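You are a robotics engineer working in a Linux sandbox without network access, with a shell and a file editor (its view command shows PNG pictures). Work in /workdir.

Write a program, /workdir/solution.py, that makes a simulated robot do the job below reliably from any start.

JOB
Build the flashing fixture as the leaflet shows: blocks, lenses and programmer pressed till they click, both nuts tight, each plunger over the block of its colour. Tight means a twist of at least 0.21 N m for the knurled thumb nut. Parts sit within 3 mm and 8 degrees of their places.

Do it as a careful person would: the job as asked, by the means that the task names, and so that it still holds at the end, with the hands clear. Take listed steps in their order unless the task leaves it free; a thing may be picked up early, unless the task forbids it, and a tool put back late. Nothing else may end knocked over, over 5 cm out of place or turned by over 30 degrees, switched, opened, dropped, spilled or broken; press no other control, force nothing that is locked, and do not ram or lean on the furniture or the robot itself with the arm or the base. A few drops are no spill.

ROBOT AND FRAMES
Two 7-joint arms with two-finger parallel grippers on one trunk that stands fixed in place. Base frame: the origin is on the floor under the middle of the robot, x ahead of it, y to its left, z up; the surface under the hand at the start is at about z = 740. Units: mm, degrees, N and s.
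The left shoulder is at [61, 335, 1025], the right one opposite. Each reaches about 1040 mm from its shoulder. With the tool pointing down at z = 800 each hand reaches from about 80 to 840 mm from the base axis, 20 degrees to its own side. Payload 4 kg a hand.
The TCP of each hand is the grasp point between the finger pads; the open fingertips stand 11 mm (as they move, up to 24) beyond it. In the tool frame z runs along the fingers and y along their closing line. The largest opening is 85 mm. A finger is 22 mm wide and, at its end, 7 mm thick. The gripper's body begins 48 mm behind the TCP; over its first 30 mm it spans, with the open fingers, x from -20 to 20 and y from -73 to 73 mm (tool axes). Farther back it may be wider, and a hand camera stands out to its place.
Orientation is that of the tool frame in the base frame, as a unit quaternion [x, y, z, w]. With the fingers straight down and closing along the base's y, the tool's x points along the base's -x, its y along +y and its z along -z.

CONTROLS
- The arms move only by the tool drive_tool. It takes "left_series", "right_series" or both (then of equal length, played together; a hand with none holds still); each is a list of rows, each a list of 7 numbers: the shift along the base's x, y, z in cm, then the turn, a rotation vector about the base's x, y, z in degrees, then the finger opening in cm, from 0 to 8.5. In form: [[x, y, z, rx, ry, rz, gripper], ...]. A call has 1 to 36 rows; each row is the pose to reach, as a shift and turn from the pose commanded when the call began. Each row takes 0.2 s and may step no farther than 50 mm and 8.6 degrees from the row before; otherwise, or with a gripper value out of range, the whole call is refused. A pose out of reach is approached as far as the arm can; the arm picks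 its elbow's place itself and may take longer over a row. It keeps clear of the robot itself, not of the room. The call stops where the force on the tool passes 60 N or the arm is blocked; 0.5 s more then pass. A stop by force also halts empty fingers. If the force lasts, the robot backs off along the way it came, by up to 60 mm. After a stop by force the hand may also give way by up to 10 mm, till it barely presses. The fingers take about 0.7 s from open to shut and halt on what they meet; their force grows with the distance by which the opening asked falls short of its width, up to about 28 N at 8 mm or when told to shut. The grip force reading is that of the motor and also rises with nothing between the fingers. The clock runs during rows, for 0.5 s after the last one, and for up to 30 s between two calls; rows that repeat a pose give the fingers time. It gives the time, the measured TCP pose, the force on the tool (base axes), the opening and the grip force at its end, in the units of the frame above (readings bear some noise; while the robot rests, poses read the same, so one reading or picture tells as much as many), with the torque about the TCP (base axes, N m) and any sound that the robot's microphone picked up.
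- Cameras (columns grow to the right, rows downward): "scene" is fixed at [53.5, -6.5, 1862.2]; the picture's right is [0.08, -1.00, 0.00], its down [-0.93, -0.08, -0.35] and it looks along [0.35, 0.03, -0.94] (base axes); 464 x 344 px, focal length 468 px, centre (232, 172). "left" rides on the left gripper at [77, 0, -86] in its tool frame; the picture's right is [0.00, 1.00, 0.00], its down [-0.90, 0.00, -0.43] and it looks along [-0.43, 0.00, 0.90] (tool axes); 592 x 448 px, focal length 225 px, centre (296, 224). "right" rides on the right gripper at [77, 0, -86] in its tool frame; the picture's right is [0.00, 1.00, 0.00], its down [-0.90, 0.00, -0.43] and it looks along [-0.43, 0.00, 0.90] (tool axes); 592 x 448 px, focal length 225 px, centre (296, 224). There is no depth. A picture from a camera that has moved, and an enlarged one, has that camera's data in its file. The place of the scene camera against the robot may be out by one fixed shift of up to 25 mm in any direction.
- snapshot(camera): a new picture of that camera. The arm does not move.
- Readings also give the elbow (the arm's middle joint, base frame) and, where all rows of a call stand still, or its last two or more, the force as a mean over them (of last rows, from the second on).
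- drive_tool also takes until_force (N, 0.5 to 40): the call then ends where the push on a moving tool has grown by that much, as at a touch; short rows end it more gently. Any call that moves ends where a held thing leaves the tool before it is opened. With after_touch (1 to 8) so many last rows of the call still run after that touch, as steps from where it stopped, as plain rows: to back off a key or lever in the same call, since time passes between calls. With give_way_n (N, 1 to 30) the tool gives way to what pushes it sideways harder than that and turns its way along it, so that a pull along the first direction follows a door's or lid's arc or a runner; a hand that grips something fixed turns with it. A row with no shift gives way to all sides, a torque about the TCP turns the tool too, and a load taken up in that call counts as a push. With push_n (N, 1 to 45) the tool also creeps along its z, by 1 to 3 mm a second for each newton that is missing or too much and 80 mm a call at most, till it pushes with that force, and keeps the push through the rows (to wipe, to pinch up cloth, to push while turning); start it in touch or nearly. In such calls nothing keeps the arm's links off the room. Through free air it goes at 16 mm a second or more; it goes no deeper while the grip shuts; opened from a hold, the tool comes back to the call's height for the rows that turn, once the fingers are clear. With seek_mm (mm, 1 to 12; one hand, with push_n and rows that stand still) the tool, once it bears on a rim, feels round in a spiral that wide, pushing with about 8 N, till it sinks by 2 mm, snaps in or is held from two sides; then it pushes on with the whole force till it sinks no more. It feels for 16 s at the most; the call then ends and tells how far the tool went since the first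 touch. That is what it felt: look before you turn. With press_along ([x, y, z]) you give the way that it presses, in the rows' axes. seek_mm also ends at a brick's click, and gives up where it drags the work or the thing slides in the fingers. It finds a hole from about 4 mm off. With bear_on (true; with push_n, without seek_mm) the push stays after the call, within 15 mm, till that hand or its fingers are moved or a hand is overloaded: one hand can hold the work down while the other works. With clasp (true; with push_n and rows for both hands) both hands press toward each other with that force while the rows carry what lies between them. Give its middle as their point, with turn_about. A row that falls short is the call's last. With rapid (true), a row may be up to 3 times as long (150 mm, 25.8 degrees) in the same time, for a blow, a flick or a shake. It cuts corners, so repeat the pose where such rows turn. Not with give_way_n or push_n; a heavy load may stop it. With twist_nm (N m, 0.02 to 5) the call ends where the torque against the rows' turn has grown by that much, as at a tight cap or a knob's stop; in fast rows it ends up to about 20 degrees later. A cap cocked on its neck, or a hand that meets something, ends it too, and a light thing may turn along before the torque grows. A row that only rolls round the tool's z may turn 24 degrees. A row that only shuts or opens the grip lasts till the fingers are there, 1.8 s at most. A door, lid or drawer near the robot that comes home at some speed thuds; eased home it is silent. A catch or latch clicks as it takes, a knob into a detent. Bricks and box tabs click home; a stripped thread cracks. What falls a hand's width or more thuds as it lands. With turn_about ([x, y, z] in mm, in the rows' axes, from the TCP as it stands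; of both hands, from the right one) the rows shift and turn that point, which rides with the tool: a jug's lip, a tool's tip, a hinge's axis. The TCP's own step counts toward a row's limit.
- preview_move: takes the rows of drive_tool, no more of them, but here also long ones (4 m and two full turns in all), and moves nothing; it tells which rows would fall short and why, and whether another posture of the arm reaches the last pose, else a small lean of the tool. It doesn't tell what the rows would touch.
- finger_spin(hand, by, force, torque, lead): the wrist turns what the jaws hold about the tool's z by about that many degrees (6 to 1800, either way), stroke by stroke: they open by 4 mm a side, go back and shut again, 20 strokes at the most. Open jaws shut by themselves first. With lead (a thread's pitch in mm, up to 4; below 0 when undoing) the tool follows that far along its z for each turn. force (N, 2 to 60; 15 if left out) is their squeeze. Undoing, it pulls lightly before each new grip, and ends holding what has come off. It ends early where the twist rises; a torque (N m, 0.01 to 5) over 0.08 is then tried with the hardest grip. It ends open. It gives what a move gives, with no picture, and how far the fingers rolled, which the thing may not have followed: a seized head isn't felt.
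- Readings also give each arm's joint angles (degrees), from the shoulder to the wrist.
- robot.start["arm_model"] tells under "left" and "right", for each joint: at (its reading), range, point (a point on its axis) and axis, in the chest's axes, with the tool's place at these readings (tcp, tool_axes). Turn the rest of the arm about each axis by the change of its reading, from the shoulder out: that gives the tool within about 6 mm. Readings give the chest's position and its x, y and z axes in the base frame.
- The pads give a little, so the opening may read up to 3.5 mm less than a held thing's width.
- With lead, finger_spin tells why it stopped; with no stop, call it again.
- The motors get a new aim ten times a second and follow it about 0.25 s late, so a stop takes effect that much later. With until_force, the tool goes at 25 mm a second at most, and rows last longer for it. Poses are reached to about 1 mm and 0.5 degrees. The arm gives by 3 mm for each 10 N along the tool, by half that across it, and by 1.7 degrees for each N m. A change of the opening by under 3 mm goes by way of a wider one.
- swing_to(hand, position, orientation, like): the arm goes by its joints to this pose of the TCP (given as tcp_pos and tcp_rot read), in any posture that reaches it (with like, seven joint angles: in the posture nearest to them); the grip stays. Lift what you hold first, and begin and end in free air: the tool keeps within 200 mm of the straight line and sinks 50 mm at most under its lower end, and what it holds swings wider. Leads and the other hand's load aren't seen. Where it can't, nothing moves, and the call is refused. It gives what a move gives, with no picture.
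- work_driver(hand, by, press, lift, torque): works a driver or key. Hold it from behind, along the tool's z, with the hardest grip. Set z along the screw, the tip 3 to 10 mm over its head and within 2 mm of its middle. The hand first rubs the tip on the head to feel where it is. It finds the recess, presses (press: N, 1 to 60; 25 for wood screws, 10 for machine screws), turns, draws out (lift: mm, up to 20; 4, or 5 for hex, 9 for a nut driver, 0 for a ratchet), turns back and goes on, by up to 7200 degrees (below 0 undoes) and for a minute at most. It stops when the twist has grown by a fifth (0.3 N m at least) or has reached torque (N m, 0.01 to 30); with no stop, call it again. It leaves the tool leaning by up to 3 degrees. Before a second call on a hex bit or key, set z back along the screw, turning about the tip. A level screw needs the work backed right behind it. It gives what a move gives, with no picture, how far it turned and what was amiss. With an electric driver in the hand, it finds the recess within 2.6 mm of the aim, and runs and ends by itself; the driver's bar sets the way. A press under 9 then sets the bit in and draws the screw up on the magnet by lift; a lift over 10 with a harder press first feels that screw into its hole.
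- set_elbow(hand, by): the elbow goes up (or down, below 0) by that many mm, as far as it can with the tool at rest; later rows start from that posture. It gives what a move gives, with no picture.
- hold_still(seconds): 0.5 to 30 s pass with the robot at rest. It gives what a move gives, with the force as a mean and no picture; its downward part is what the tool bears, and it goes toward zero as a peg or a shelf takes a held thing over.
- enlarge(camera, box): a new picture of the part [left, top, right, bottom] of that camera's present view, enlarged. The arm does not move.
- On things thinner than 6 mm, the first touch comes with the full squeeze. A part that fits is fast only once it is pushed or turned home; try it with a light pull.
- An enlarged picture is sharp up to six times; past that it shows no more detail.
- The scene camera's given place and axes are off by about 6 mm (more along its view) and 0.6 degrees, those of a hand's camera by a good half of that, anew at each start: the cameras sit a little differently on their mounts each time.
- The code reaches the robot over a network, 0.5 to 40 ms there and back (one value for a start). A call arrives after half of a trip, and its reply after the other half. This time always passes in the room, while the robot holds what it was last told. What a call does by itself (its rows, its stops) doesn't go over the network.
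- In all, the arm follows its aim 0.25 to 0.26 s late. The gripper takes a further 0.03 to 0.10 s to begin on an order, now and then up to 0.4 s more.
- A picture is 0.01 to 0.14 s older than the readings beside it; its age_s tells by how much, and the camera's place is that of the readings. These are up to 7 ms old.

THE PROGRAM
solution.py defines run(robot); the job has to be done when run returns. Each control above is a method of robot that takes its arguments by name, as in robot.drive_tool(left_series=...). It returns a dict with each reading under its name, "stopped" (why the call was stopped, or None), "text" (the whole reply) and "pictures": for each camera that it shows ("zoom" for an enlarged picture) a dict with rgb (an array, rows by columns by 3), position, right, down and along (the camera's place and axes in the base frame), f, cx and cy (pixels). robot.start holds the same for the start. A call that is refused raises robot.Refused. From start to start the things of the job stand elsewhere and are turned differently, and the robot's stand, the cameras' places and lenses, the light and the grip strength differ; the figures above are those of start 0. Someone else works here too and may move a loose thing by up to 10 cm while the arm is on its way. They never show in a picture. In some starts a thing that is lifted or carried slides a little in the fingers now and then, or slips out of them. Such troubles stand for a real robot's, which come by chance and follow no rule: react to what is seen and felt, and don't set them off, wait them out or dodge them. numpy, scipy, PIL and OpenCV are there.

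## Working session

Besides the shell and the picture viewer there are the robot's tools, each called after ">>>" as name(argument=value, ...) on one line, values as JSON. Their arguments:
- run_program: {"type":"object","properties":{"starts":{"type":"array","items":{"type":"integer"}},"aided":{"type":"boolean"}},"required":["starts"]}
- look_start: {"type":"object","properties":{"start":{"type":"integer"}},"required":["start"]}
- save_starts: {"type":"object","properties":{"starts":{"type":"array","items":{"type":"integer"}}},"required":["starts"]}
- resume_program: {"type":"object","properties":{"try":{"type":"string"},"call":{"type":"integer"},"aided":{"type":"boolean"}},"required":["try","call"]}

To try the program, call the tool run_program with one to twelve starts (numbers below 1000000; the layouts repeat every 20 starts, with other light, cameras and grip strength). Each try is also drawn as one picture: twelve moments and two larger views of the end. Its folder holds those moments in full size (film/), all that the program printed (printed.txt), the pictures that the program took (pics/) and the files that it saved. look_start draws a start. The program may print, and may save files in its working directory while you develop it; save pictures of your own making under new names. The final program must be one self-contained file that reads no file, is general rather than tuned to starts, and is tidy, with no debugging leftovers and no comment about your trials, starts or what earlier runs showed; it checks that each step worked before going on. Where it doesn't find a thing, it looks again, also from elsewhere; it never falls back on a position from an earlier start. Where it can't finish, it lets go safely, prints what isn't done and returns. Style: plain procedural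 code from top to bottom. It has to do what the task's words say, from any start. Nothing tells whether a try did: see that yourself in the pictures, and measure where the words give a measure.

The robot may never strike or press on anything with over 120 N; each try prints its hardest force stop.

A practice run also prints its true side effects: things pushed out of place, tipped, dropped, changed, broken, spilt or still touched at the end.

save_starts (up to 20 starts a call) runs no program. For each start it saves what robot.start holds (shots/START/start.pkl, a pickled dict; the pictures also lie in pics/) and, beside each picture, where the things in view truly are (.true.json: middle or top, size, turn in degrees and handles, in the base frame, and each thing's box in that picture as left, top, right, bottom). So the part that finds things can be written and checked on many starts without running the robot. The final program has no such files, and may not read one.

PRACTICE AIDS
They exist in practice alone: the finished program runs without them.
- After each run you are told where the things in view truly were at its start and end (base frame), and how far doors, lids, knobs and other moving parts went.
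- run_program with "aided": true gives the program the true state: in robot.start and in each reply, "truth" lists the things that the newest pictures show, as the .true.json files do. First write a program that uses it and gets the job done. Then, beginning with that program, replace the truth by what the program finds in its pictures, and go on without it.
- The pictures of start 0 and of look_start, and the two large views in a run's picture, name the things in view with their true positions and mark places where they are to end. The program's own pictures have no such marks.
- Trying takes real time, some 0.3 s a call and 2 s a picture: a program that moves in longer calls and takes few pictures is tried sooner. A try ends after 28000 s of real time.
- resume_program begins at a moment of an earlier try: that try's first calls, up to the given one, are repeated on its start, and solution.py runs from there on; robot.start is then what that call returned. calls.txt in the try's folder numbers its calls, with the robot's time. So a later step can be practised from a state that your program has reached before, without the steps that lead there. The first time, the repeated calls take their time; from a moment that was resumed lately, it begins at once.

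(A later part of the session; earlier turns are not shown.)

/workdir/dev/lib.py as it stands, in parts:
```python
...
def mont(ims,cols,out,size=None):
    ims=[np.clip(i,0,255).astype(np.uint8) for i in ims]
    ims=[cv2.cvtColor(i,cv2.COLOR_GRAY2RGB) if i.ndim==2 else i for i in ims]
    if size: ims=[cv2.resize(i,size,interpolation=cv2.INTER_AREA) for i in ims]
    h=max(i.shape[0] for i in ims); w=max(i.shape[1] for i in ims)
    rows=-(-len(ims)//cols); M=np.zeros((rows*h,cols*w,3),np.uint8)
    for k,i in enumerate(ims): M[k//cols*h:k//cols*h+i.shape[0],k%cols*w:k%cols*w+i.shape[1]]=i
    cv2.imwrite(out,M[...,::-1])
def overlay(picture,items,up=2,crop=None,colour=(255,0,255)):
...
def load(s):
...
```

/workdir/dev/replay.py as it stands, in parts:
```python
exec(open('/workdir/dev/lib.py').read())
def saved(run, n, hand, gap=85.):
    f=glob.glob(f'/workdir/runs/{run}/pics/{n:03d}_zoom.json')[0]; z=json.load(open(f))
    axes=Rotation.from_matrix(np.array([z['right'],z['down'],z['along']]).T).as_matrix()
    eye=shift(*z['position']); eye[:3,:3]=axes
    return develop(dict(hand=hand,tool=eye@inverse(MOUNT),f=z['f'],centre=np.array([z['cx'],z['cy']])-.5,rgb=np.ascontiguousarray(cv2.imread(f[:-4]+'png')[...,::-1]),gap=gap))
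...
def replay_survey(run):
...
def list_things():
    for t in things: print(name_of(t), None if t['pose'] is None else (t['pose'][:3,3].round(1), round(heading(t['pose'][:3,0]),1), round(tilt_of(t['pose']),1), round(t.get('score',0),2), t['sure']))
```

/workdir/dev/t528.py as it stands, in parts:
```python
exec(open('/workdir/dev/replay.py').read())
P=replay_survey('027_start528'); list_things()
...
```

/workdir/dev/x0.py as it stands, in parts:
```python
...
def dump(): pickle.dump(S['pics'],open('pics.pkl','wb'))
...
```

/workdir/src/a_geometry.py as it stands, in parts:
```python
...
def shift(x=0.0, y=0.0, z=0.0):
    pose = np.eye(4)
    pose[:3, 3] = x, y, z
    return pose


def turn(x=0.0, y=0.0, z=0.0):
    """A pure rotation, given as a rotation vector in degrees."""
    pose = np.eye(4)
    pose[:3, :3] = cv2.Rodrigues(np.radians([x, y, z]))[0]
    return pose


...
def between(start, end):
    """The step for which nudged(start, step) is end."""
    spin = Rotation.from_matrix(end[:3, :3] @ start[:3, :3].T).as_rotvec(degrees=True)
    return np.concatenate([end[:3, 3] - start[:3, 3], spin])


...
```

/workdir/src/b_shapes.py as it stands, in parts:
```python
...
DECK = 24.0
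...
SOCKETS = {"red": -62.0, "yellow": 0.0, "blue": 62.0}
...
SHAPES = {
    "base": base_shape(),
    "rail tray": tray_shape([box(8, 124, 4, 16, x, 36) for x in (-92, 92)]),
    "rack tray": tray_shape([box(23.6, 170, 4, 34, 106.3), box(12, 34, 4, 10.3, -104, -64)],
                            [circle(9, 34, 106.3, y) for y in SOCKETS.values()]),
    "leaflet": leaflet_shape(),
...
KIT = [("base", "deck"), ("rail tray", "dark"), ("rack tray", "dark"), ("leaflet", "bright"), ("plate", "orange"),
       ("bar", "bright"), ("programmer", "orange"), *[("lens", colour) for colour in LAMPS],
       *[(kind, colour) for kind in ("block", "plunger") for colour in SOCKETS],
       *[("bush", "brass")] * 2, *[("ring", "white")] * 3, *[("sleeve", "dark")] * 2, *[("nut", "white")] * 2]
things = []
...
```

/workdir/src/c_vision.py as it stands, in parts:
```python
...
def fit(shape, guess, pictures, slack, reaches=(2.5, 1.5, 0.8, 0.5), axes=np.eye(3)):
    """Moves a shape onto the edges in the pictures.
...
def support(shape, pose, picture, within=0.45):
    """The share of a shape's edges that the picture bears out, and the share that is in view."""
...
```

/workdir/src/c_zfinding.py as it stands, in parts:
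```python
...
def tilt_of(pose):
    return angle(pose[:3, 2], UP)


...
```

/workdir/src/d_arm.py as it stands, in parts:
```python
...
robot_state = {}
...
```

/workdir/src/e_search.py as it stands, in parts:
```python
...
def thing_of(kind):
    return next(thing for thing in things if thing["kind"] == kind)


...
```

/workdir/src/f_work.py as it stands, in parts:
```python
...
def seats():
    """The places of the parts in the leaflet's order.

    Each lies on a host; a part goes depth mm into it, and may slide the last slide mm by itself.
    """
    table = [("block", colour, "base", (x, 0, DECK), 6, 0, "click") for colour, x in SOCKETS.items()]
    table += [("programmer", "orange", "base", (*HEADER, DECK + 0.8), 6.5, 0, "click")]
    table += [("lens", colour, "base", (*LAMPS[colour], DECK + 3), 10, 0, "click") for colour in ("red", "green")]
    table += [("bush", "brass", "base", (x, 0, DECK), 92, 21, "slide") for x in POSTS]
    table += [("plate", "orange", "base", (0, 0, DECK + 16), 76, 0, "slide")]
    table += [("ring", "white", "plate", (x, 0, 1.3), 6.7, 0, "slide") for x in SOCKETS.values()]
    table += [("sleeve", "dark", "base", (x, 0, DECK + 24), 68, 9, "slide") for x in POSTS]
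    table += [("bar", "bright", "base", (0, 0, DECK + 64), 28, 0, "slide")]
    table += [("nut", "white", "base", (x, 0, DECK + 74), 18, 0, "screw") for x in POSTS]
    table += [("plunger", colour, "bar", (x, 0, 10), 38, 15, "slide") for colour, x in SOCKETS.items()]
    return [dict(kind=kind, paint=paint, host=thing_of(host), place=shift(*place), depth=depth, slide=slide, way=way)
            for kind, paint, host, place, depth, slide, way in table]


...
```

View /workdir/b.png

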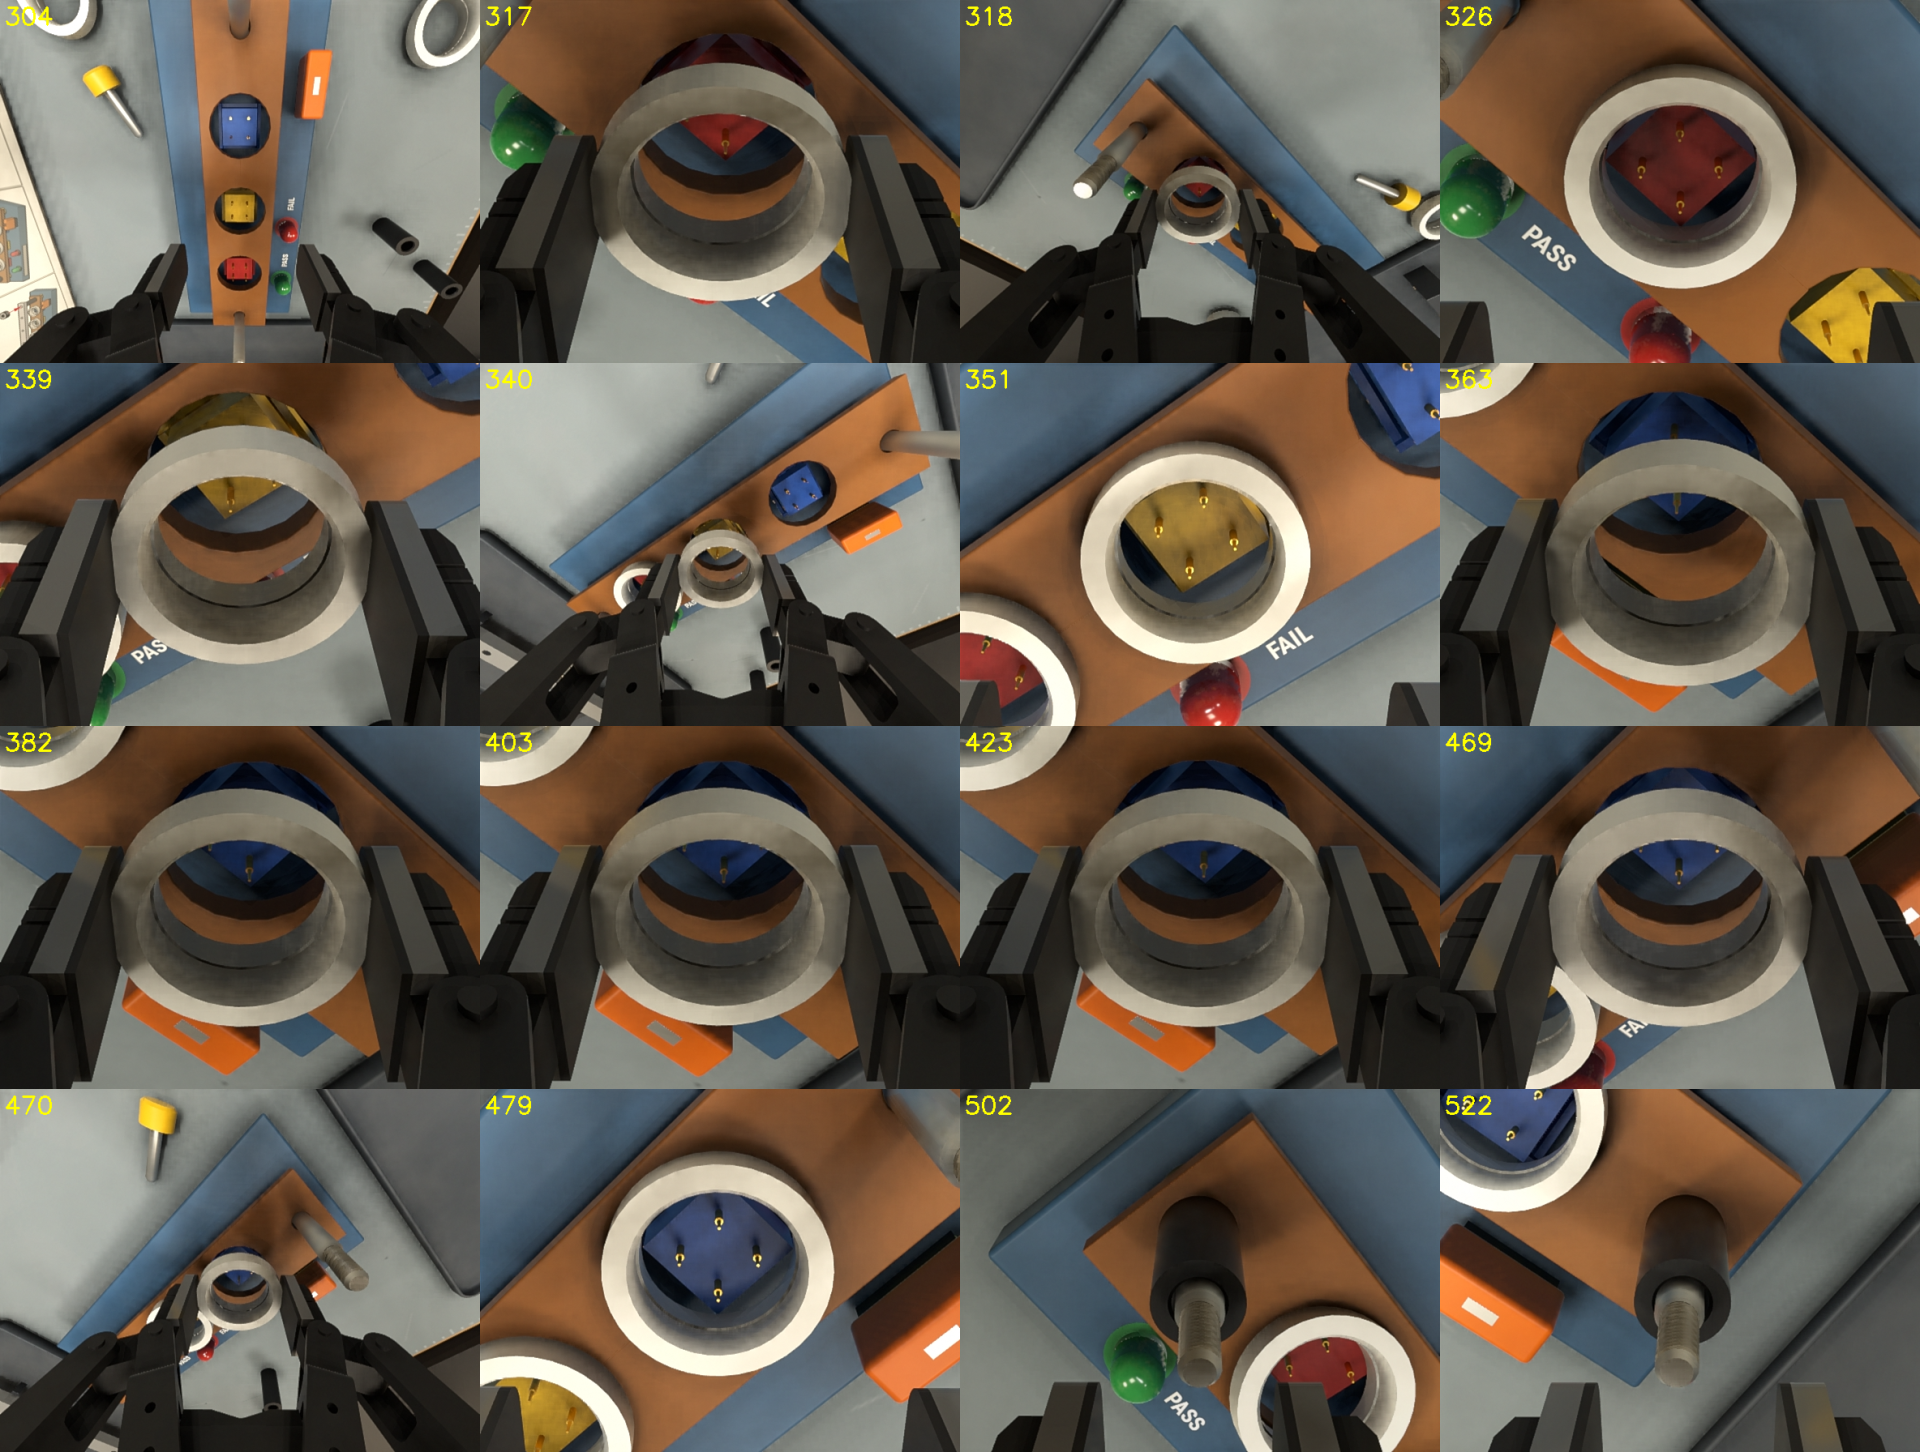

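```bash
cd /workdir; cat > dev/t520.py <<'E'
exec(open('/workdir/dev/lib.py').read())
ims=[]
for n in (493,502,514,535,536,544,582,691,780,788,811,819,840,848):
    im=cv2.imread(f'runs/027_start520/pics/{n}_zoom.png')[...,::-1].copy(); cv2.putText(im,str(n),(5,30),0,1,(255,255,0),2); ims.append(im)
mont(ims,4,'b.png',(480,363))
E
python3 dev/t520.py; grep -n "ring" -A6 src/b_shapes.py | head -60; grep -n "def finger_solids" -B8 -A22 src/b_shapes.py
```

```text
108:def ring_shape():
109-    marks = [circle(37.7, 15.7), circle(33, 0)]
110-    return shape([rod(48.1, 6.7, 15.7), rod(39.5, 0, 6.7)], circle(43, 15.7, spacing=5), marks,
111-                 period=0, holds=[(0, 48, 7, 16)], rests=[(0, 0, 0), (0, 90, 360), (0, 180, 0)])
112-
113-
114-def nut_shape():
--
140:    "ring": ring_shape(),
141-    "sleeve": tube_shape(19.9, 40),
142-    "bar": strip_shape(28.2, 10, 8.7),
143-    "nut": nut_shape(),
144-    "plunger": plunger_shape(),
145-}
146-
--
150:       *[("bush", "brass")] * 2, *[("ring", "white")] * 3, *[("sleeve", "dark")] * 2, *[("nut", "white")] * 2]
151-
152-things = []
153-
154-
155-def fingertip_reach(gap):
156-    """How far the fingertips stand beyond the TCP at this opening."""
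152-things = []
153-
154-
155-def fingertip_reach(gap):
156-    """How far the fingertips stand beyond the TCP at this opening."""
157-    return np.interp(gap, (0, 15, 30, 45, 60, 72, 85), (23.8, 24.3, 23.6, 21.7, 18.8, 15.5, 10.9))
158-
159-
160:def finger_solids(gap):
161-    tip = fingertip_reach(gap)
162-    solids = [box(40, 146, -100, -48)]
163-    for side in (-1, 1):
164-        for length, inner, outer, low, high in ((22, 0, 7, -38, 0), (23, 7, 13.5, -38, -5.5),
165-                                                (30, 0, 21, -44, -31), (36, 0, 34, -56, -37), (38, 0, 44, -75, -56)):
166-            outer = min(outer, 75 - gap / 2)
167-            solids.append(box(length, outer - inner, tip + low, tip + high, 0, side * (gap + inner + outer) / 2))
168-    return solids
169-
170-
171-WRIST_SOLIDS = [rod(92, -360, -85), box(38, 46, -130, -77, 78), box(28, 46, -130, -76, -45),
172-                box(60, 92, -185, -130, 55)]
```

View /workdir/b.png

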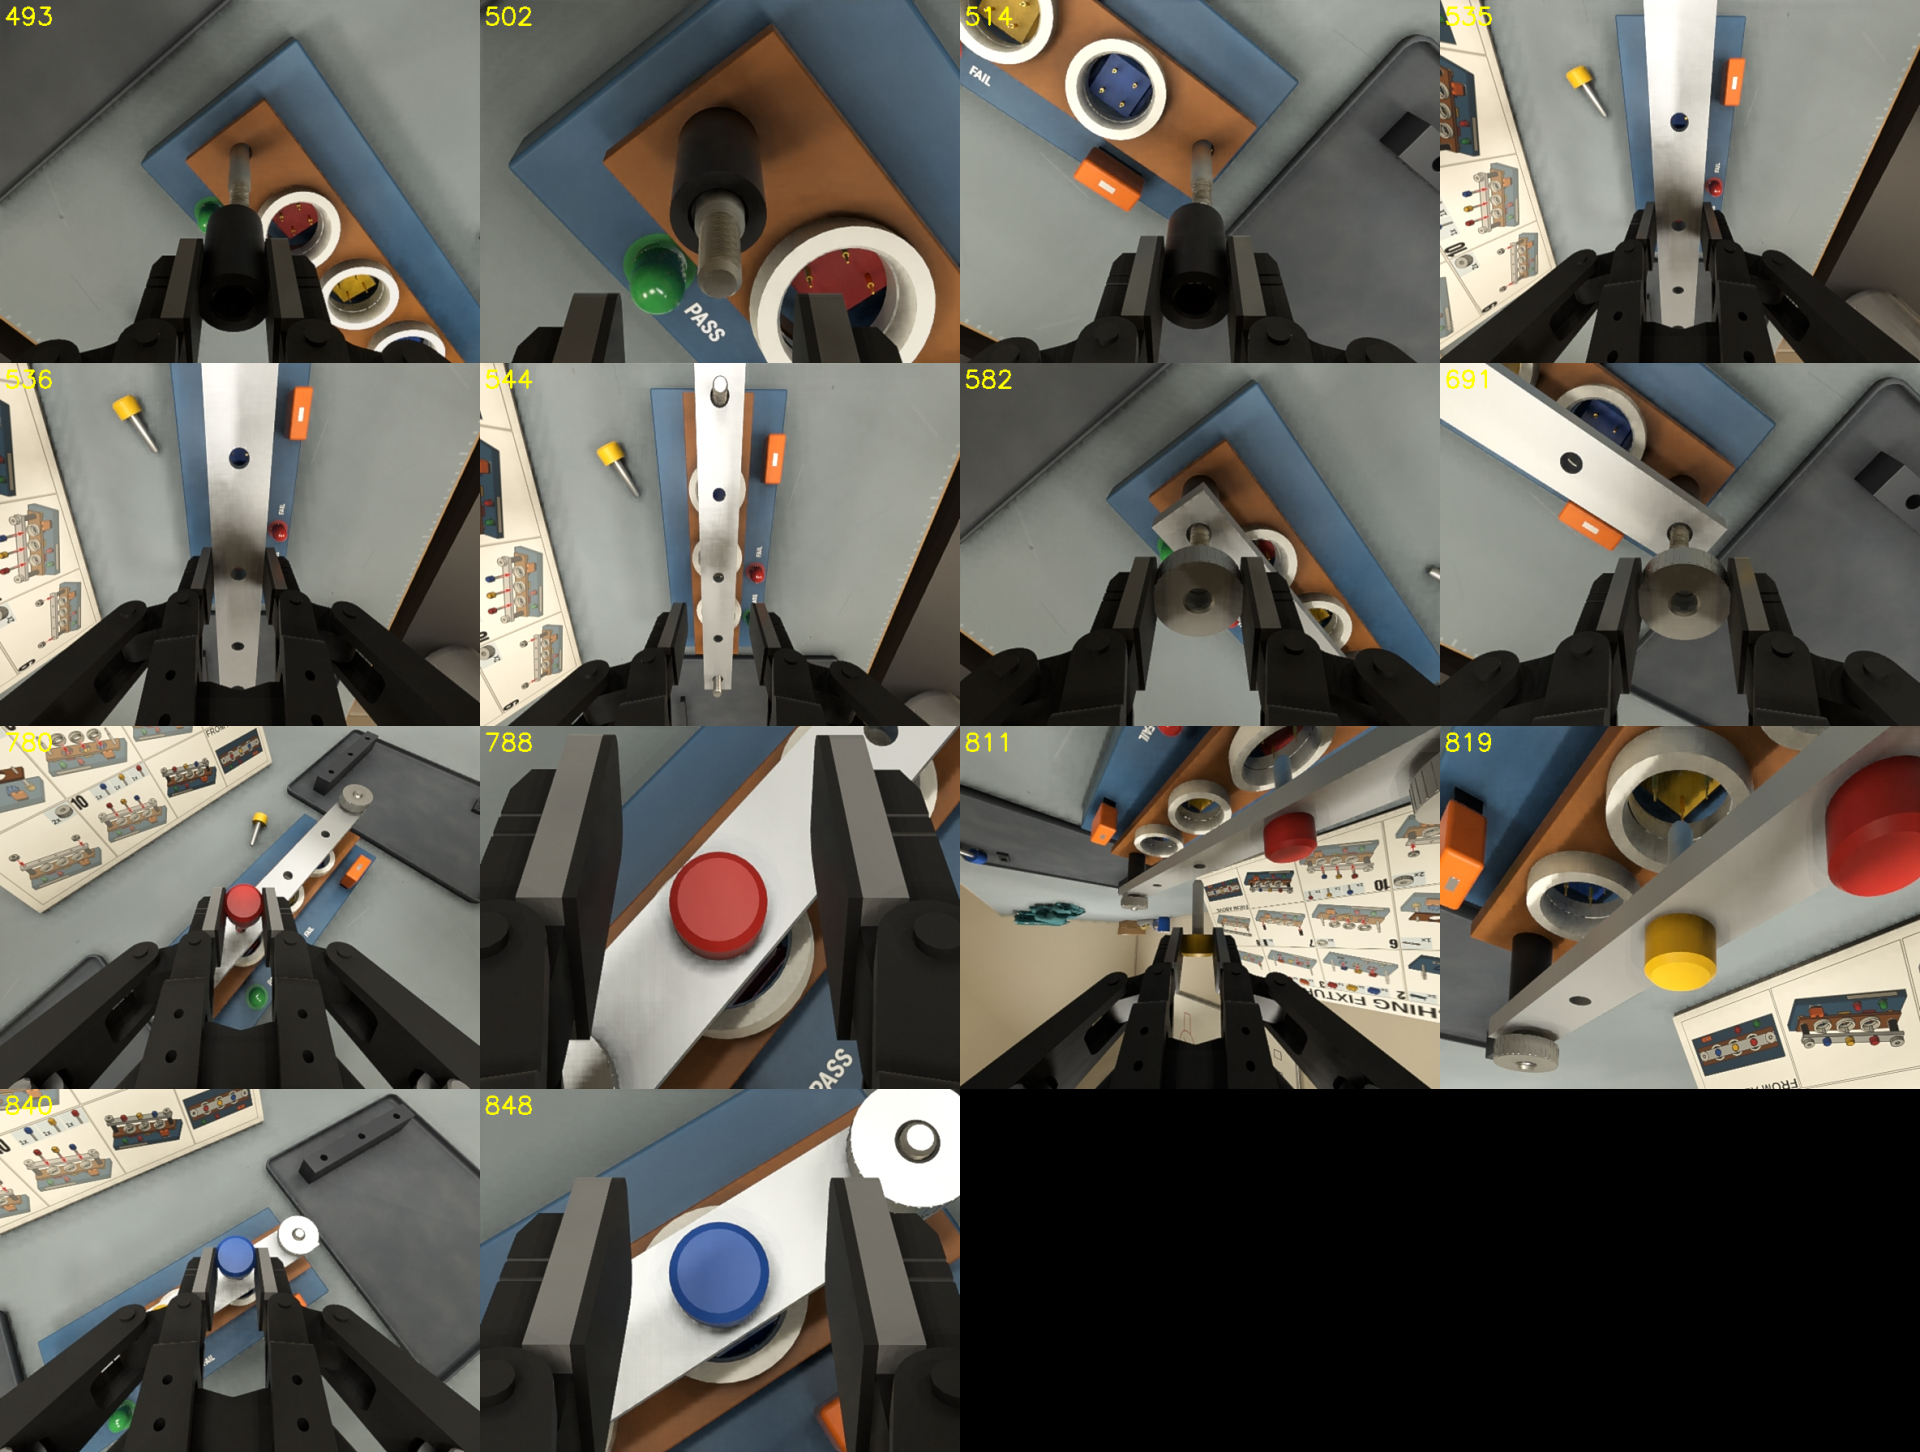

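```bash
cd /workdir; export OMP_NUM_THREADS=1 OPENBLAS_NUM_THREADS=1
cat > dev/t520b.py <<'E'
exec(open('/workdir/dev/replay.py').read())
R='027_start520'
if not os.path.exists('/tmp/s520.pkl'):
    P=replay_survey(R); list_things()
    pickle.dump(([{k:t[k] for k in ('pose','fitted','sure','places','score') if k in t} for t in things],robot_state),open('/tmp/s520.pkl','wb'))
T,rs=pickle.load(open('/tmp/s520.pkl','rb')); robot_state.update(rs)
things[:] = [dict(SHAPES[kind], kind=kind, paint=paint, **t) for (kind, paint),t in zip(KIT,T)]
base=thing_of('base'); plate=thing_of('plate'); plate['pose']=base['pose']@shift(z=DECK+16)
for t in things:
    if t['kind'] in ('ring','sleeve','block','bush','lens','programmer'): t['pose']=None
ring=thing_of('ring'); ims=[]
for n,h,c in ((326,'right','red'),(351,'left','yellow'),(479,'left','blue'),(340,'left','red'),(351,'left','red'),(364,'right','red'),(493,'right','red'),(502,'right','red'),(514,'left','blue'),(493,'right','yellow')):
    p=saved(R,n,h,55 if n in (326,351,479) else 27)
    seat=plate['pose']@shift(SOCKETS[c],0,1.3)
    res=[]
    for z in (0,3,6):
        for slack,reach in (((0.4,0.4,1.5,0.3,0.3,1),None),((2,2,2,8,8,8),(3,2.5,2.5,1.5,1.5,.8,.5))):
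            pose=(fit(ring,shift(z=z)@seat,[p],slack,reach) if reach else fit(ring,shift(z=z)@seat,[p],slack))[0]
            res.append((support(ring,pose,p)[0],pose)); print(n,c,z,slack[3],between(seat,pose),np.round(support(ring,pose,p),2))
    ims.append(overlay(p,[(ring,seat)],1))
mont(ims,4,'b.png')
E
python3 dev/t520b.py
```

```text
base (array([440.4,  30.6, 739.4]), np.float64(-90.0), np.float64(0.2), np.float64(0.91), np.True_)
rail tray (array([405.9, 325.4, 740. ]), np.float64(0.1), np.float64(0.0), np.float64(0.72), np.True_)
rack tray (array([ 407.4, -264.6,  739.5]), np.float64(-0.0), np.float64(0.1), np.float64(0.84), np.True_)
leaflet (array([735.9,  13.8, 740. ]), np.float64(-4.0), np.float64(0.0), np.float64(0.75), np.True_)
plate (array([405.4, 387.6, 754.8]), np.float64(0.1), np.float64(0.0), np.float64(0.91), np.True_)
bar (array([405.5, 317.6, 755.5]), np.float64(0.0), np.float64(0.0), np.float64(0.84), np.True_)
programmer (array([ 474.1, -424.9,  740. ]), np.float64(105.8), np.float64(0.0), np.float64(0.88), np.True_)
green lens (array([228.1, -37.1, 740. ]), np.float64(0.0), np.float64(0.0), np.float64(0.98), np.True_)
red lens (array([ 499.3, -126.7,  740. ]), np.float64(0.0), np.float64(0.0), np.float64(0.97), np.True_)
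red block (array([ 344.6, -206.4,  743.5]), np.float64(68.0), np.float64(0.0), np.float64(0.88), np.True_)
yellow block (array([ 644.7, -237.6,  740. ]), np.float64(6.9), np.float64(0.0), np.float64(0.86), np.True_)
blue block (array([275.9,  -6.5, 740. ]), np.float64(24.4), np.float64(0.0), np.float64(0.97), np.True_)
red plunger (array([ 361.8, -320.2,  754.2]), np.float64(-16.2), np.float64(79.8), np.float64(0.65), np.False_)
yellow plunger (array([542.7, -55.9, 750.7]), np.float64(-68.1), np.float64(79.2), np.float64(0.6), np.False_)
blue plunger (array([ 268.8, -322.6,  755. ]), np.float64(129.1), np.float64(92.9), np.float64(0.66), np.False_)
bush (array([293.2, 113. , 740. ]), np.float64(0.0), np.float64(0.0), np.float64(0.94), np.True_)
bush (array([380.9, 495. , 740. ]), np.float64(-0.0), np.float64(0.0), np.float64(0.91), np.True_)
ring (array([ 562.7, -112.7,  740. ]), np.float64(0.0), np.float64(0.0), np.float64(0.89), np.True_)
ring (array([ 592.3, -359.5,  740. ]), np.float64(-0.0), np.float64(0.0), np.float64(0.85), np.True_)
ring (array([297.3, -95.9, 740. ]), np.float64(0.0), np.float64(0.0), np.float64(0.81), np.True_)
sleeve (array([289.9,  66.8, 740. ]), np.float64(0.0), np.float64(0.0), np.float64(0.96), np.True_)
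sleeve (array([227.8, 119.9, 740. ]), np.float64(-0.0), np.float64(0.0), np.float64(0.93), np.True_)
nut (array([ 233., -379.,  740.]), np.float64(-0.0), np.float64(0.0), np.float64(0.68), np.True_)
nut (array([ 270.8, -455.1,  740. ]), np.float64(0.0), np.float64(0.0), np.float64(0.65), np.True_)
326 red 0 0.3 [ 0.71 -0.77 -0.48  0.11  0.05 -0.  ] [0.98 0.81]
326 red 0 8 [ 0.75 -0.75 -0.42  0.16 -0.04 -0.  ] [0.95 0.96]
326 red 3 0.3 [ 0.74 -0.75 -0.41  0.14  0.02 -0.01] [0.94 0.94]
326 red 3 8 [ 0.8  -0.71 -0.33  0.22 -0.1  -0.  ] [0.94 1.  ]
326 red 6 0.3 [ 0.6  -0.87  8.    0.09  0.06 -0.  ] [0.42 1.  ]
326 red 6 8 [-1.85 -2.51  6.8  -9.02 11.79  0.15] [0.59 1.  ]
351 yellow 0 0.3 [-0.73  1.78  0.03 -0.25 -0.13  0.01] [0.97 1.  ]
351 yellow 0 8 [-0.87  1.9  -0.24 -0.08  0.05  0.  ] [0.97 1.  ]
351 yellow 3 0.3 [-0.69  1.75  0.12 -0.27 -0.16  0.01] [0.97 1.  ]
351 yellow 3 8 [-0.9   1.89 -0.26 -0.1   0.1   0.  ] [0.97 1.  ]
351 yellow 6 0.3 [-0.65  1.72  0.22 -0.3  -0.2   0.01] [0.97 1.  ]
351 yellow 6 8 [-0.86  1.87 -0.19 -0.14  0.04  0.  ] [0.97 1.  ]
479 blue 0 0.3 [ 1.26  0.32 -0.47  0.01  0.15  0.  ] [0.97 0.81]
479 blue 0 8 [ 1.37  0.25 -0.29 -0.07 -0.01  0.  ] [0.97 1.  ]
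479 blue 3 0.3 [ 1.29  0.29 -0.4  -0.02  0.13  0.  ] [0.96 0.86]
479 blue 3 8 [ 1.34  0.27 -0.33 -0.03  0.04  0.  ] [0.96 1.  ]
479 blue 6 0.3 [ 1.01  0.47  7.47 -0.05  0.14  0.  ] [0.39 1.  ]
479 blue 6 8 [-1.66  1.74  6.95  7.36 14.2   0.01] [0.58 1.  ]
340 red 0 0.3 [ 0.08 -0.02 -0.56  0.    0.02 -0.  ] [0.35 0.21]
340 red 0 8 [ 1.07  0.44  0.22 -1.19  0.9   0.  ] [0.67 0.33]
340 red 3 0.3 [-0.02  0.    3.16 -0.   -0.    0.  ] [0.19 0.28]
340 red 3 8 [ 1.19 -0.2   2.62  0.83  2.35 -0.  ] [0.69 0.32]
340 red 6 0.3 [-0.04  0.02  6.41 -0.   -0.01  0.  ] [0.25 0.28]
340 red 6 8 [ 1.08  1.04  6.6  -3.66 -1.5   0.02] [0.49 0.27]
351 red 0 0.3 [ 0.6   0.78  1.72 -0.09  0.12  0.  ] [0.94 0.35]
351 red 0 8 [ 0.43  1.49  0.56  0.3  -0.37 -0.  ] [0.94 0.37]
351 red 3 0.3 [ 0.75  0.54  2.32 -0.02  0.16  0.  ] [0.95 0.35]
351 red 3 8 [ 1.04  0.88  2.39  0.88 -0.36 -0.  ] [0.95 0.36]
351 red 6 0.3 [0.89 0.27 2.92 0.04 0.21 0.  ] [0.94 0.35]
351 red 6 8 [ 0.97  2.44  6.27  8.64  1.05 -0.05] [0.89 0.35]
364 red 0 0.3 [ 0.01 -0.22 -0.39  0.07  0.02 -0.  ] [0.93 0.49]
364 red 0 8 [ 0.13 -0.32 -0.16  0.31  0.03 -0.  ] [0.88 0.64]
364 red 3 0.3 [ 0.13 -0.35 -0.1   0.06  0.03 -0.  ] [0.91 0.64]
364 red 3 8 [ 1.29 -0.92  1.73  0.88 -1.03 -0.  ] [0.87 0.61]
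364 red 6 0.3 [-0.2   0.05  7.49 -0.02 -0.03  0.  ] [0.54 0.55]
364 red 6 8 [-0.6  -0.01  6.29 -2.04 -0.21  0.01] [0.52 0.57]
493 red 0 0.3 [-0.5  -0.11  1.77  0.02 -0.08 -0.  ] [0.45 0.83]
493 red 0 8 [-1.22 -1.    1.02 -1.71  1.01  0.  ] [0.51 0.83]
493 red 3 0.3 [-0.37  0.13  2.95 -0.01 -0.05  0.  ] [0.41 0.83]
493 red 3 8 [-2.42 -0.36  3.15  3.32  6.41 -0.11] [0.44 0.82]
493 red 6 0.3 [-0.16  0.31  4.37 -0.04 -0.02  0.  ] [0.31 0.83]
493 red 6 8 [-3.02  0.51  5.72  2.81  9.74 -0.1 ] [0.47 0.82]
502 red 0 0.3 [-0.57  0.03  2.05 -0.   -0.07  0.  ] [0.52 0.79]
502 red 0 8 [-2.68 -1.45  1.85 -1.02  6.95 -0.03] [0.6  0.72]
502 red 3 0.3 [-0.66  0.    3.43  0.03 -0.1  -0.  ] [0.51 0.79]
502 red 3 8 [-4.36 -2.04  2.72  0.09 14.1   0.01] [0.93 0.7 ]
502 red 6 0.3 [-0.55  0.25  4.22 -0.01 -0.05 -0.  ] [0.51 0.78]
502 red 6 8 [-4.33 -1.88  2.98  0.22 14.22  0.01] [0.93 0.7 ]
514 blue 0 0.3 [-0.35 -0.24  1.54  0.02 -0.04 -0.  ] [0.38 1.  ]
514 blue 0 8 [-1.22 -1.12 -2.35  0.41 -4.17 -0.01] [0.82 0.81]
514 blue 3 0.3 [-0.1  -0.14  3.31  0.02 -0.02 -0.  ] [0.37 1.  ]
514 blue 3 8 [ 0.59 -1.39  1.57  0.87 -7.3   0.01] [0.46 1.  ]
514 blue 6 0.3 [ 0.1  -0.01  5.47  0.01  0.01 -0.  ] [0.32 1.  ]
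514 blue 6 8 [ 1.74 -1.58  4.38  1.37 -8.93  0.06] [0.46 1.  ]
493 yellow 0 0.3 [ 0.32 -0.19  1.45  0.05  0.04 -0.  ] [0.75 0.39]
493 yellow 0 8 [ 0.5  -0.96  0.75  0.71  1.07 -0.  ] [0.93 0.4 ]
493 yellow 3 0.3 [ 0.42  0.01  2.04 -0.01  0.08  0.  ] [0.79 0.38]
493 yellow 3 8 [ 0.51  0.12  2.89 -0.35  1.78  0.  ] [0.96 0.4 ]
493 yellow 6 0.3 [-0.01  0.    5.96 -0.    0.    0.  ] [0.23 0.36]
493 yellow 6 8 [ 0.64 -1.41  7.05  3.97 -0.64 -0.05] [0.48 0.41]
```

View /workdir/b.png

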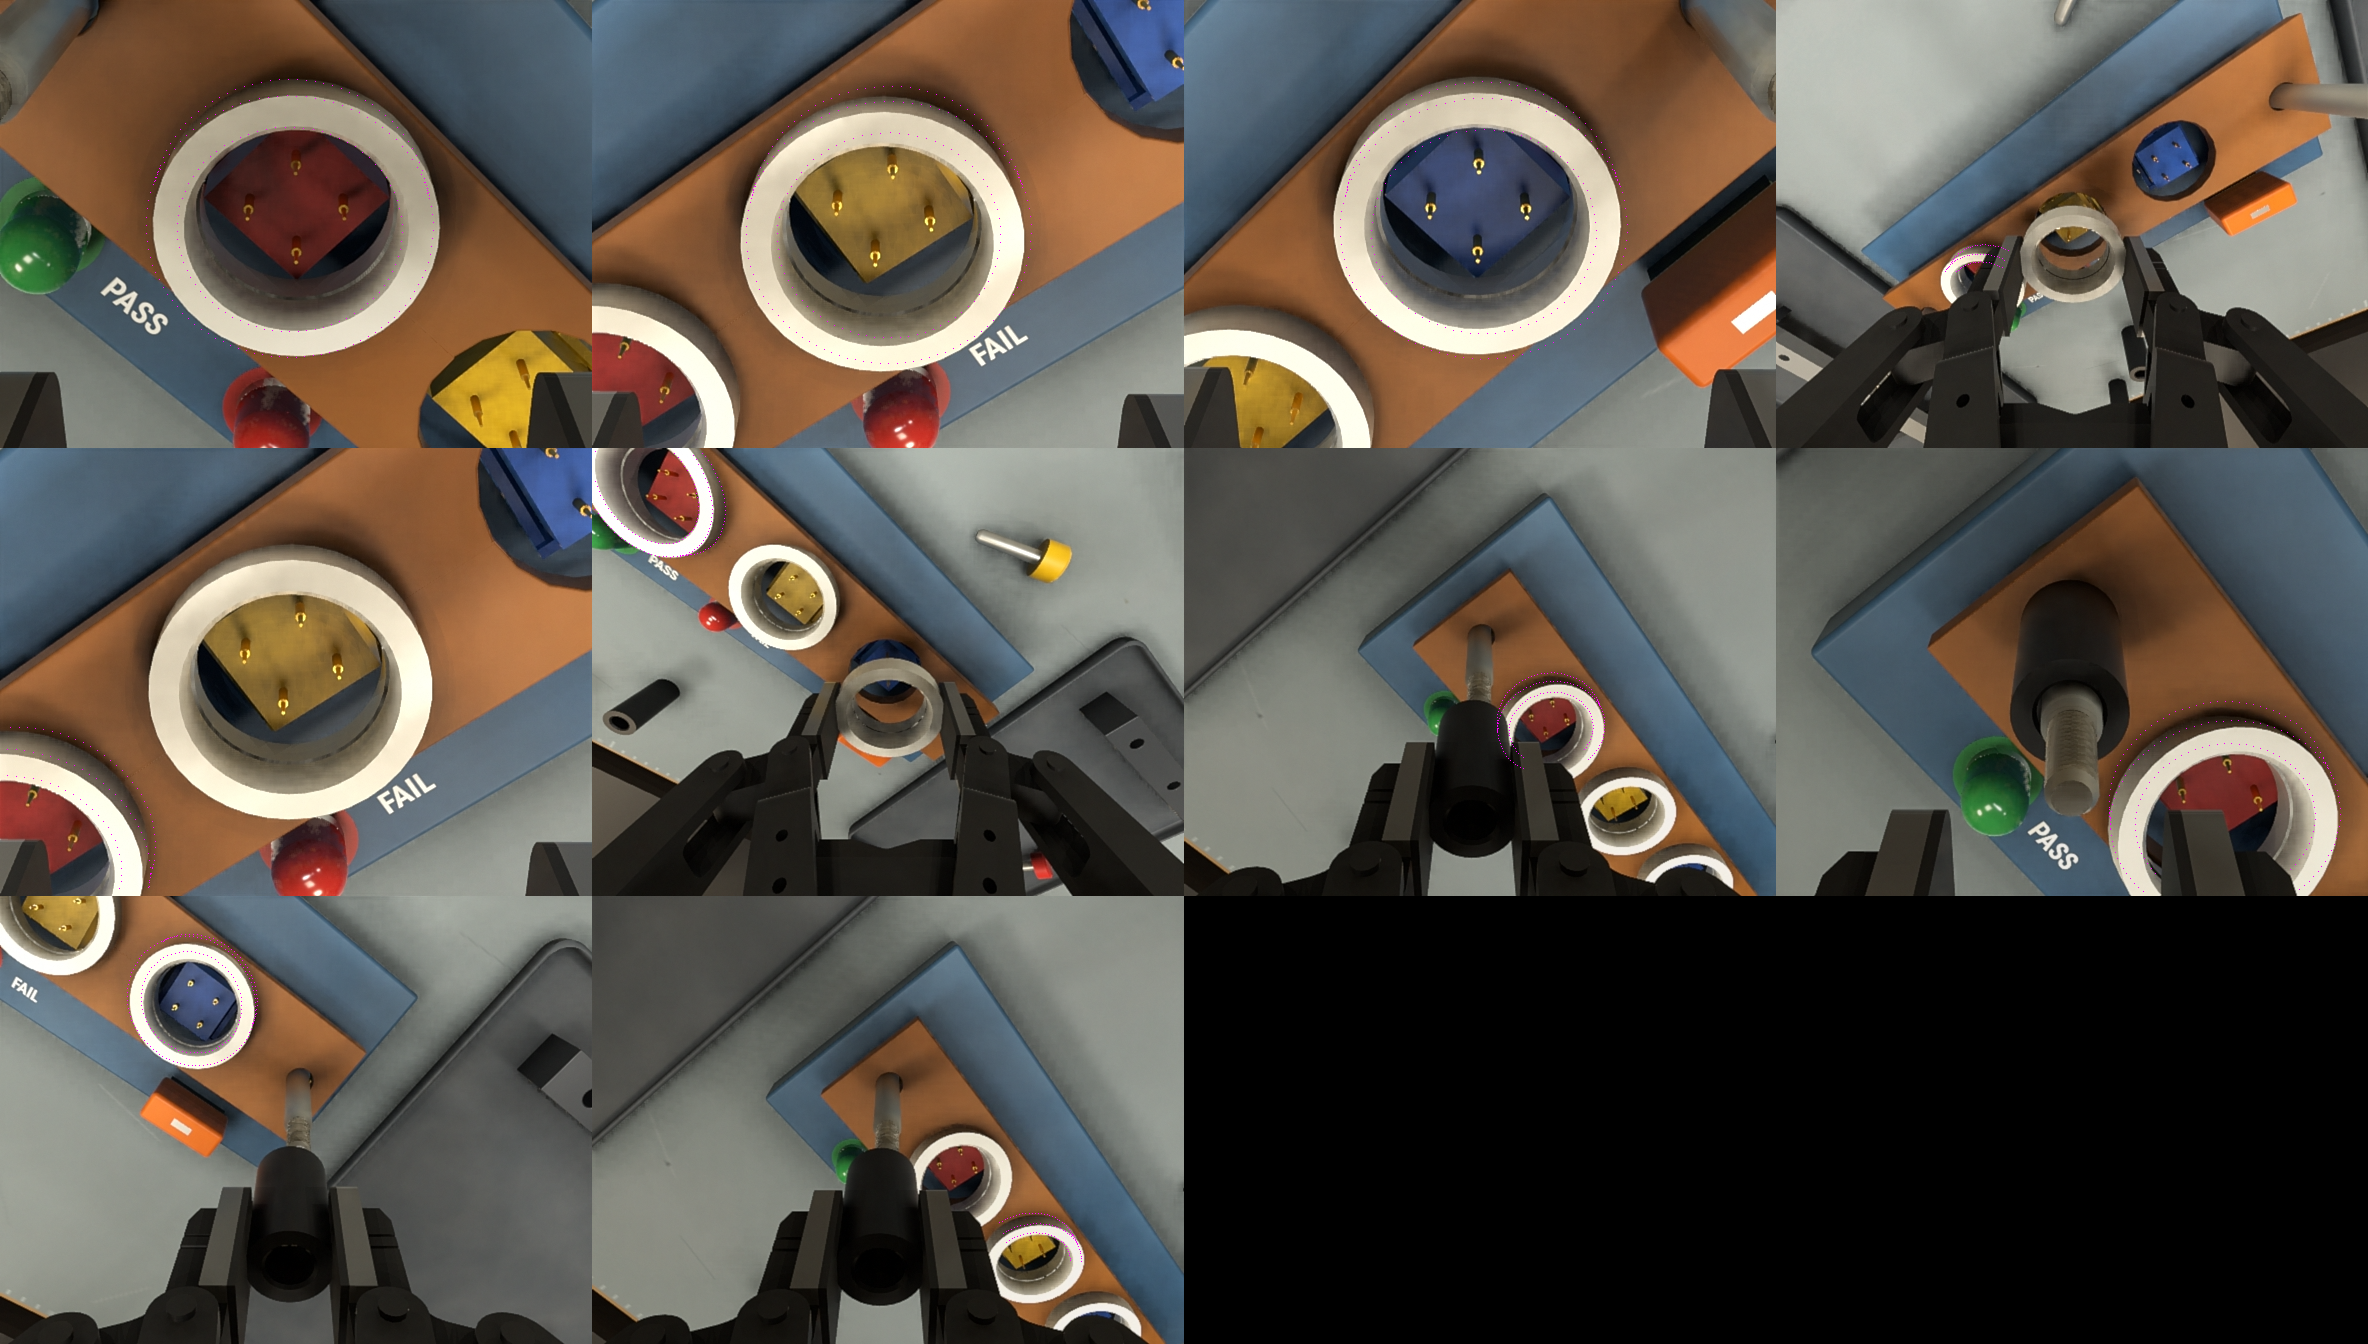

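```bash
cd /workdir; export OMP_NUM_THREADS=1 OPENBLAS_NUM_THREADS=1
cat > dev/t520c.py <<'E'
exec(open('/workdir/dev/t520b.py').read().split("ring=thing_of")[0])
ring=thing_of('ring'); ims=[]
for n,h in ((364,'right'),(383,'right'),(404,'right'),(424,'right'),(470,'left'),(493,'right')):
    p=saved(R,n,h,47)
    for c in ('red','yellow'):
        seat=plate['pose']@shift(SOCKETS[c],0,1.3); res=[]
        for g in [seat]+[shift(z=3)@seat@turn(z=a)@shift(3,0,0)@turn(y=-13) for a in range(0,360,45)]:
            pose=fit(ring,g,[p],(2,2,2,8,8,8),(3,2.5,2.5,1.5,1.5,.8,.5))[0]
            res.append((support(ring,pose,p)[0],pose))
        s,pose=max(res,key=lambda r:r[0]); print(n,c,round(s,2),(pose[:3,3]-seat[:3,3]),round(tilt_of(pose),1))
    pose=fit(plate,plate['pose'],[p],(2,2,2,4,2,1),(3,2.5,1.5,.8,.5))[0]; print('  plate',between(plate['pose'],pose),support(plate,pose,p))
    ims.append(p['rgb'])
mont(ims,3,'b.png')
E
python3 dev/t520c.py; grep -l "HOME False" runs/*/log.txt | tr '\n' ' '; sed -n 60,135p src/b_shapes.py
```

```text
364 red 0.88 [ 0.13 -0.32 -0.16] 0.4
364 yellow 0.84 [-0.77 -0.11 -0.05] 1.2
  plate [-0.11 -0.69  0.18  0.53 -0.26 -0.06] (0.5866180658340454, np.float64(0.7281368821292775))
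383 red 0.92 [ 0.37 -1.18 -0.47] 1.0
383 yellow 0.85 [ 0.6  -1.24  0.07] 1.8
  plate [ 1.24 -1.28  0.89  0.63 -0.53 -0.1 ] (0.5810248255729675, np.float64(0.720532319391635))
404 red 0.87 [ 0.53 -0.56 -0.08] 0.5
404 yellow 0.82 [ 0.26 -0.54 -0.13] 0.9
  plate [ 0.91 -0.69  1.09  0.98 -0.14 -0.21] (0.5104161500930786, np.float64(0.7167300380228137))
424 red 0.88 [-0.62 -0.99  0.65] 1.3
424 yellow 0.87 [-0.93 -1.48 -0.18] 0.7
  plate [-0.22 -1.24  0.63  0.68 -0.25 -0.13] (0.5460391640663147, np.float64(0.7262357414448669))
470 red 0.0 [0. 0. 0.] 0.2
470 yellow 0.79 [ 0.32 -0.03 -0.1 ] 2.0
  plate [ 0.27  0.85 -0.34 -0.06 -0.13 -0.2 ] (0.6031329035758972, np.float64(0.4505703422053232))
493 red 0.52 [-4.22 -1.38  3.65] 14.2
493 yellow 0.9 [ 0.51 -0.54  0.44] 2.3
  plate [ 0.21 -1.66 -0.48 -0.1   0.27 -0.05] (0.479043185710907, np.float64(0.4602587800369686))
runs/014_start1/log.txt runs/014_start14/log.txt runs/014_start19/log.txt runs/014_start3/log.txt runs/014_start5/log.txt runs/018_start118/log.txt runs/020_start119/log.txt     def across(start, end, z, spacing):
        return line((0.575 * z - 99, start, z), (0.575 * z - 99, end, z), spacing)

    steps = [box(196 - 0.575 * z, 422, z, z + 16.3, 0.2875 * z) for z in np.arange(16) * 16.3]
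    corners = [(0.575 * z - 100, y, z) for y, z in ((-211.3, 2), (-211.3, 261), (211.3, 261), (211.3, 2))]
    marks = [line(corners[k - 1], corners[k], 10) for k in range(4)]
    coat = [across(side * 170, side * 209, z, 5) for side in (-1, 1) for z in (6, 90, 170, 245)]
    coat += [across(-200, 200, z, 15) for z in (6, 245)]
    surround = [across(side * 214, side * 253, z, 5) for side in (-1, 1) for z in (6, 90, 170, 245)]
    surround += [across(-200, 200, z, 15) + (x, 0, 0, 0, 0, 0) for x, z in ((-16, 6), (40, 245))]
    return shape(steps, np.vstack(coat), marks, [], surround=np.vstack(surround))


def strip_shape(width, height, hole):
    holes = [circle(10.85, height, x) for x in POSTS] + [circle(hole, height, x) for x in SOCKETS.values()]
    return shape([box(259.8, width, 0, height)], rectangle(252, width - 9, height, spacing=10), holes, spacing=4,
                 surround=rectangle(276, width + 14, height, spacing=10), period=180,
                 holds=[(0, width, 0, height)], rests=[(0, 0, 180)])


def tube_shape(diameter, height):
    marks = [circle(12.5, 0), circle(12.5, height)]
    return shape([rod(diameter, 0, height)], circle((diameter + 12.5) / 2, height), marks,
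                 period=0, flips=True, holds=[(0, diameter, 0, height)], rests=[(0, 0, 0), (0, 90, 180)])


def block_shape():
    body = [box(24, 24, 0.6, 15.3)]
    pins = [rod(2.2, 15, 25, i, j) for i in (-6, 6) for j in (-6, 6)]
    return shape(body + pins, skin(box(19, 19, 3, 13), 8), sharp=body,
                 pins=np.vstack([line((*pin[:2], 17), (*pin[:2], 25), 1) for pin in pins]),
                 period=90, holds=[(0, 24, 1, 15)], rests=[(0, 0, 90), (0, 90, 360), (0, 180, 90)])


def lens_shape():
    solids = [rod(15.9, 0, 8.3), rod(13, 8.3, 12.8), rod(7, 12.8, 15.5)]
    lens = shape(solids, skin(rod(11, 3, 12), 5), [circle(15.9, 0)], [], dome=(7.95, 8.25),
                 period=0, holds=[(0, 16, 0, 8.5)], rests=[(0, 0, 0), (0, 90, 360), (0, 135, 360), (0, 180, 0)])
    return dict(lens, barrels=solids[:1])


def programmer_shape():
    solids = [box(35.1, 13.6, 8.1, 28.9), box(26, 6, 0, 8.1)]
    return shape(solids, skin(box(31, 10, 11, 26), 9), [rectangle(9, 3.4, 30)],
                 period=180, holds=[(0, 14, 9, 29), (90, 36, 9, 29)],
                 rests=[(0, 0, 180), (0, 90, 360), (90, 0, 360), (0, 180, 180)])


def ring_shape():
    marks = [circle(37.7, 15.7), circle(33, 0)]
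    return shape([rod(48.1, 6.7, 15.7), rod(39.5, 0, 6.7)], circle(43, 15.7, spacing=5), marks,
                 period=0, holds=[(0, 48, 7, 16)], rests=[(0, 0, 0), (0, 90, 360), (0, 180, 0)])


def nut_shape():
    marks = [circle(10.3, 0), circle(10.3, 14.9)]
    return shape([rod(30, 4.9, 14.9), rod(16, 0, 4.9)], circle(20, 15, spacing=3), marks,
                 period=0, holds=[(0, 30, 5, 15)], rests=[(0, 0, 0), (0, 90, 360), (0, 180, 0)])


def plunger_shape():
    head, shaft = rod(22, 0, 12), rod(8, -35, 0)
    plunger = shape([head, shaft, rod(18, 12, 14), rod(5.1, -38, -35)], skin(rod(16, 3, 10), 6),
                    [circle(18, 14), circle(5.15, -38)], [head],
                    period=0, holds=[(0, 22, 0, 12), (0, 8, -34, -10)],
                    rests=[(0, 79, 360), (0, 94, 360), (0, 108, 360), (0, 180, 0)], usual=2)
    return dict(plunger, barrels=[head, shaft])


SHAPES = {
    "base": base_shape(),
    "rail tray": tray_shape([box(8, 124, 4, 16, x, 36) for x in (-92, 92)]),
    "rack tray": tray_shape([box(23.6, 170, 4, 34, 106.3), box(12, 34, 4, 10.3, -104, -64)],
                            [circle(9, 34, 106.3, y) for y in SOCKETS.values()]),
    "leaflet": leaflet_shape(),
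    "block": block_shape(),
```

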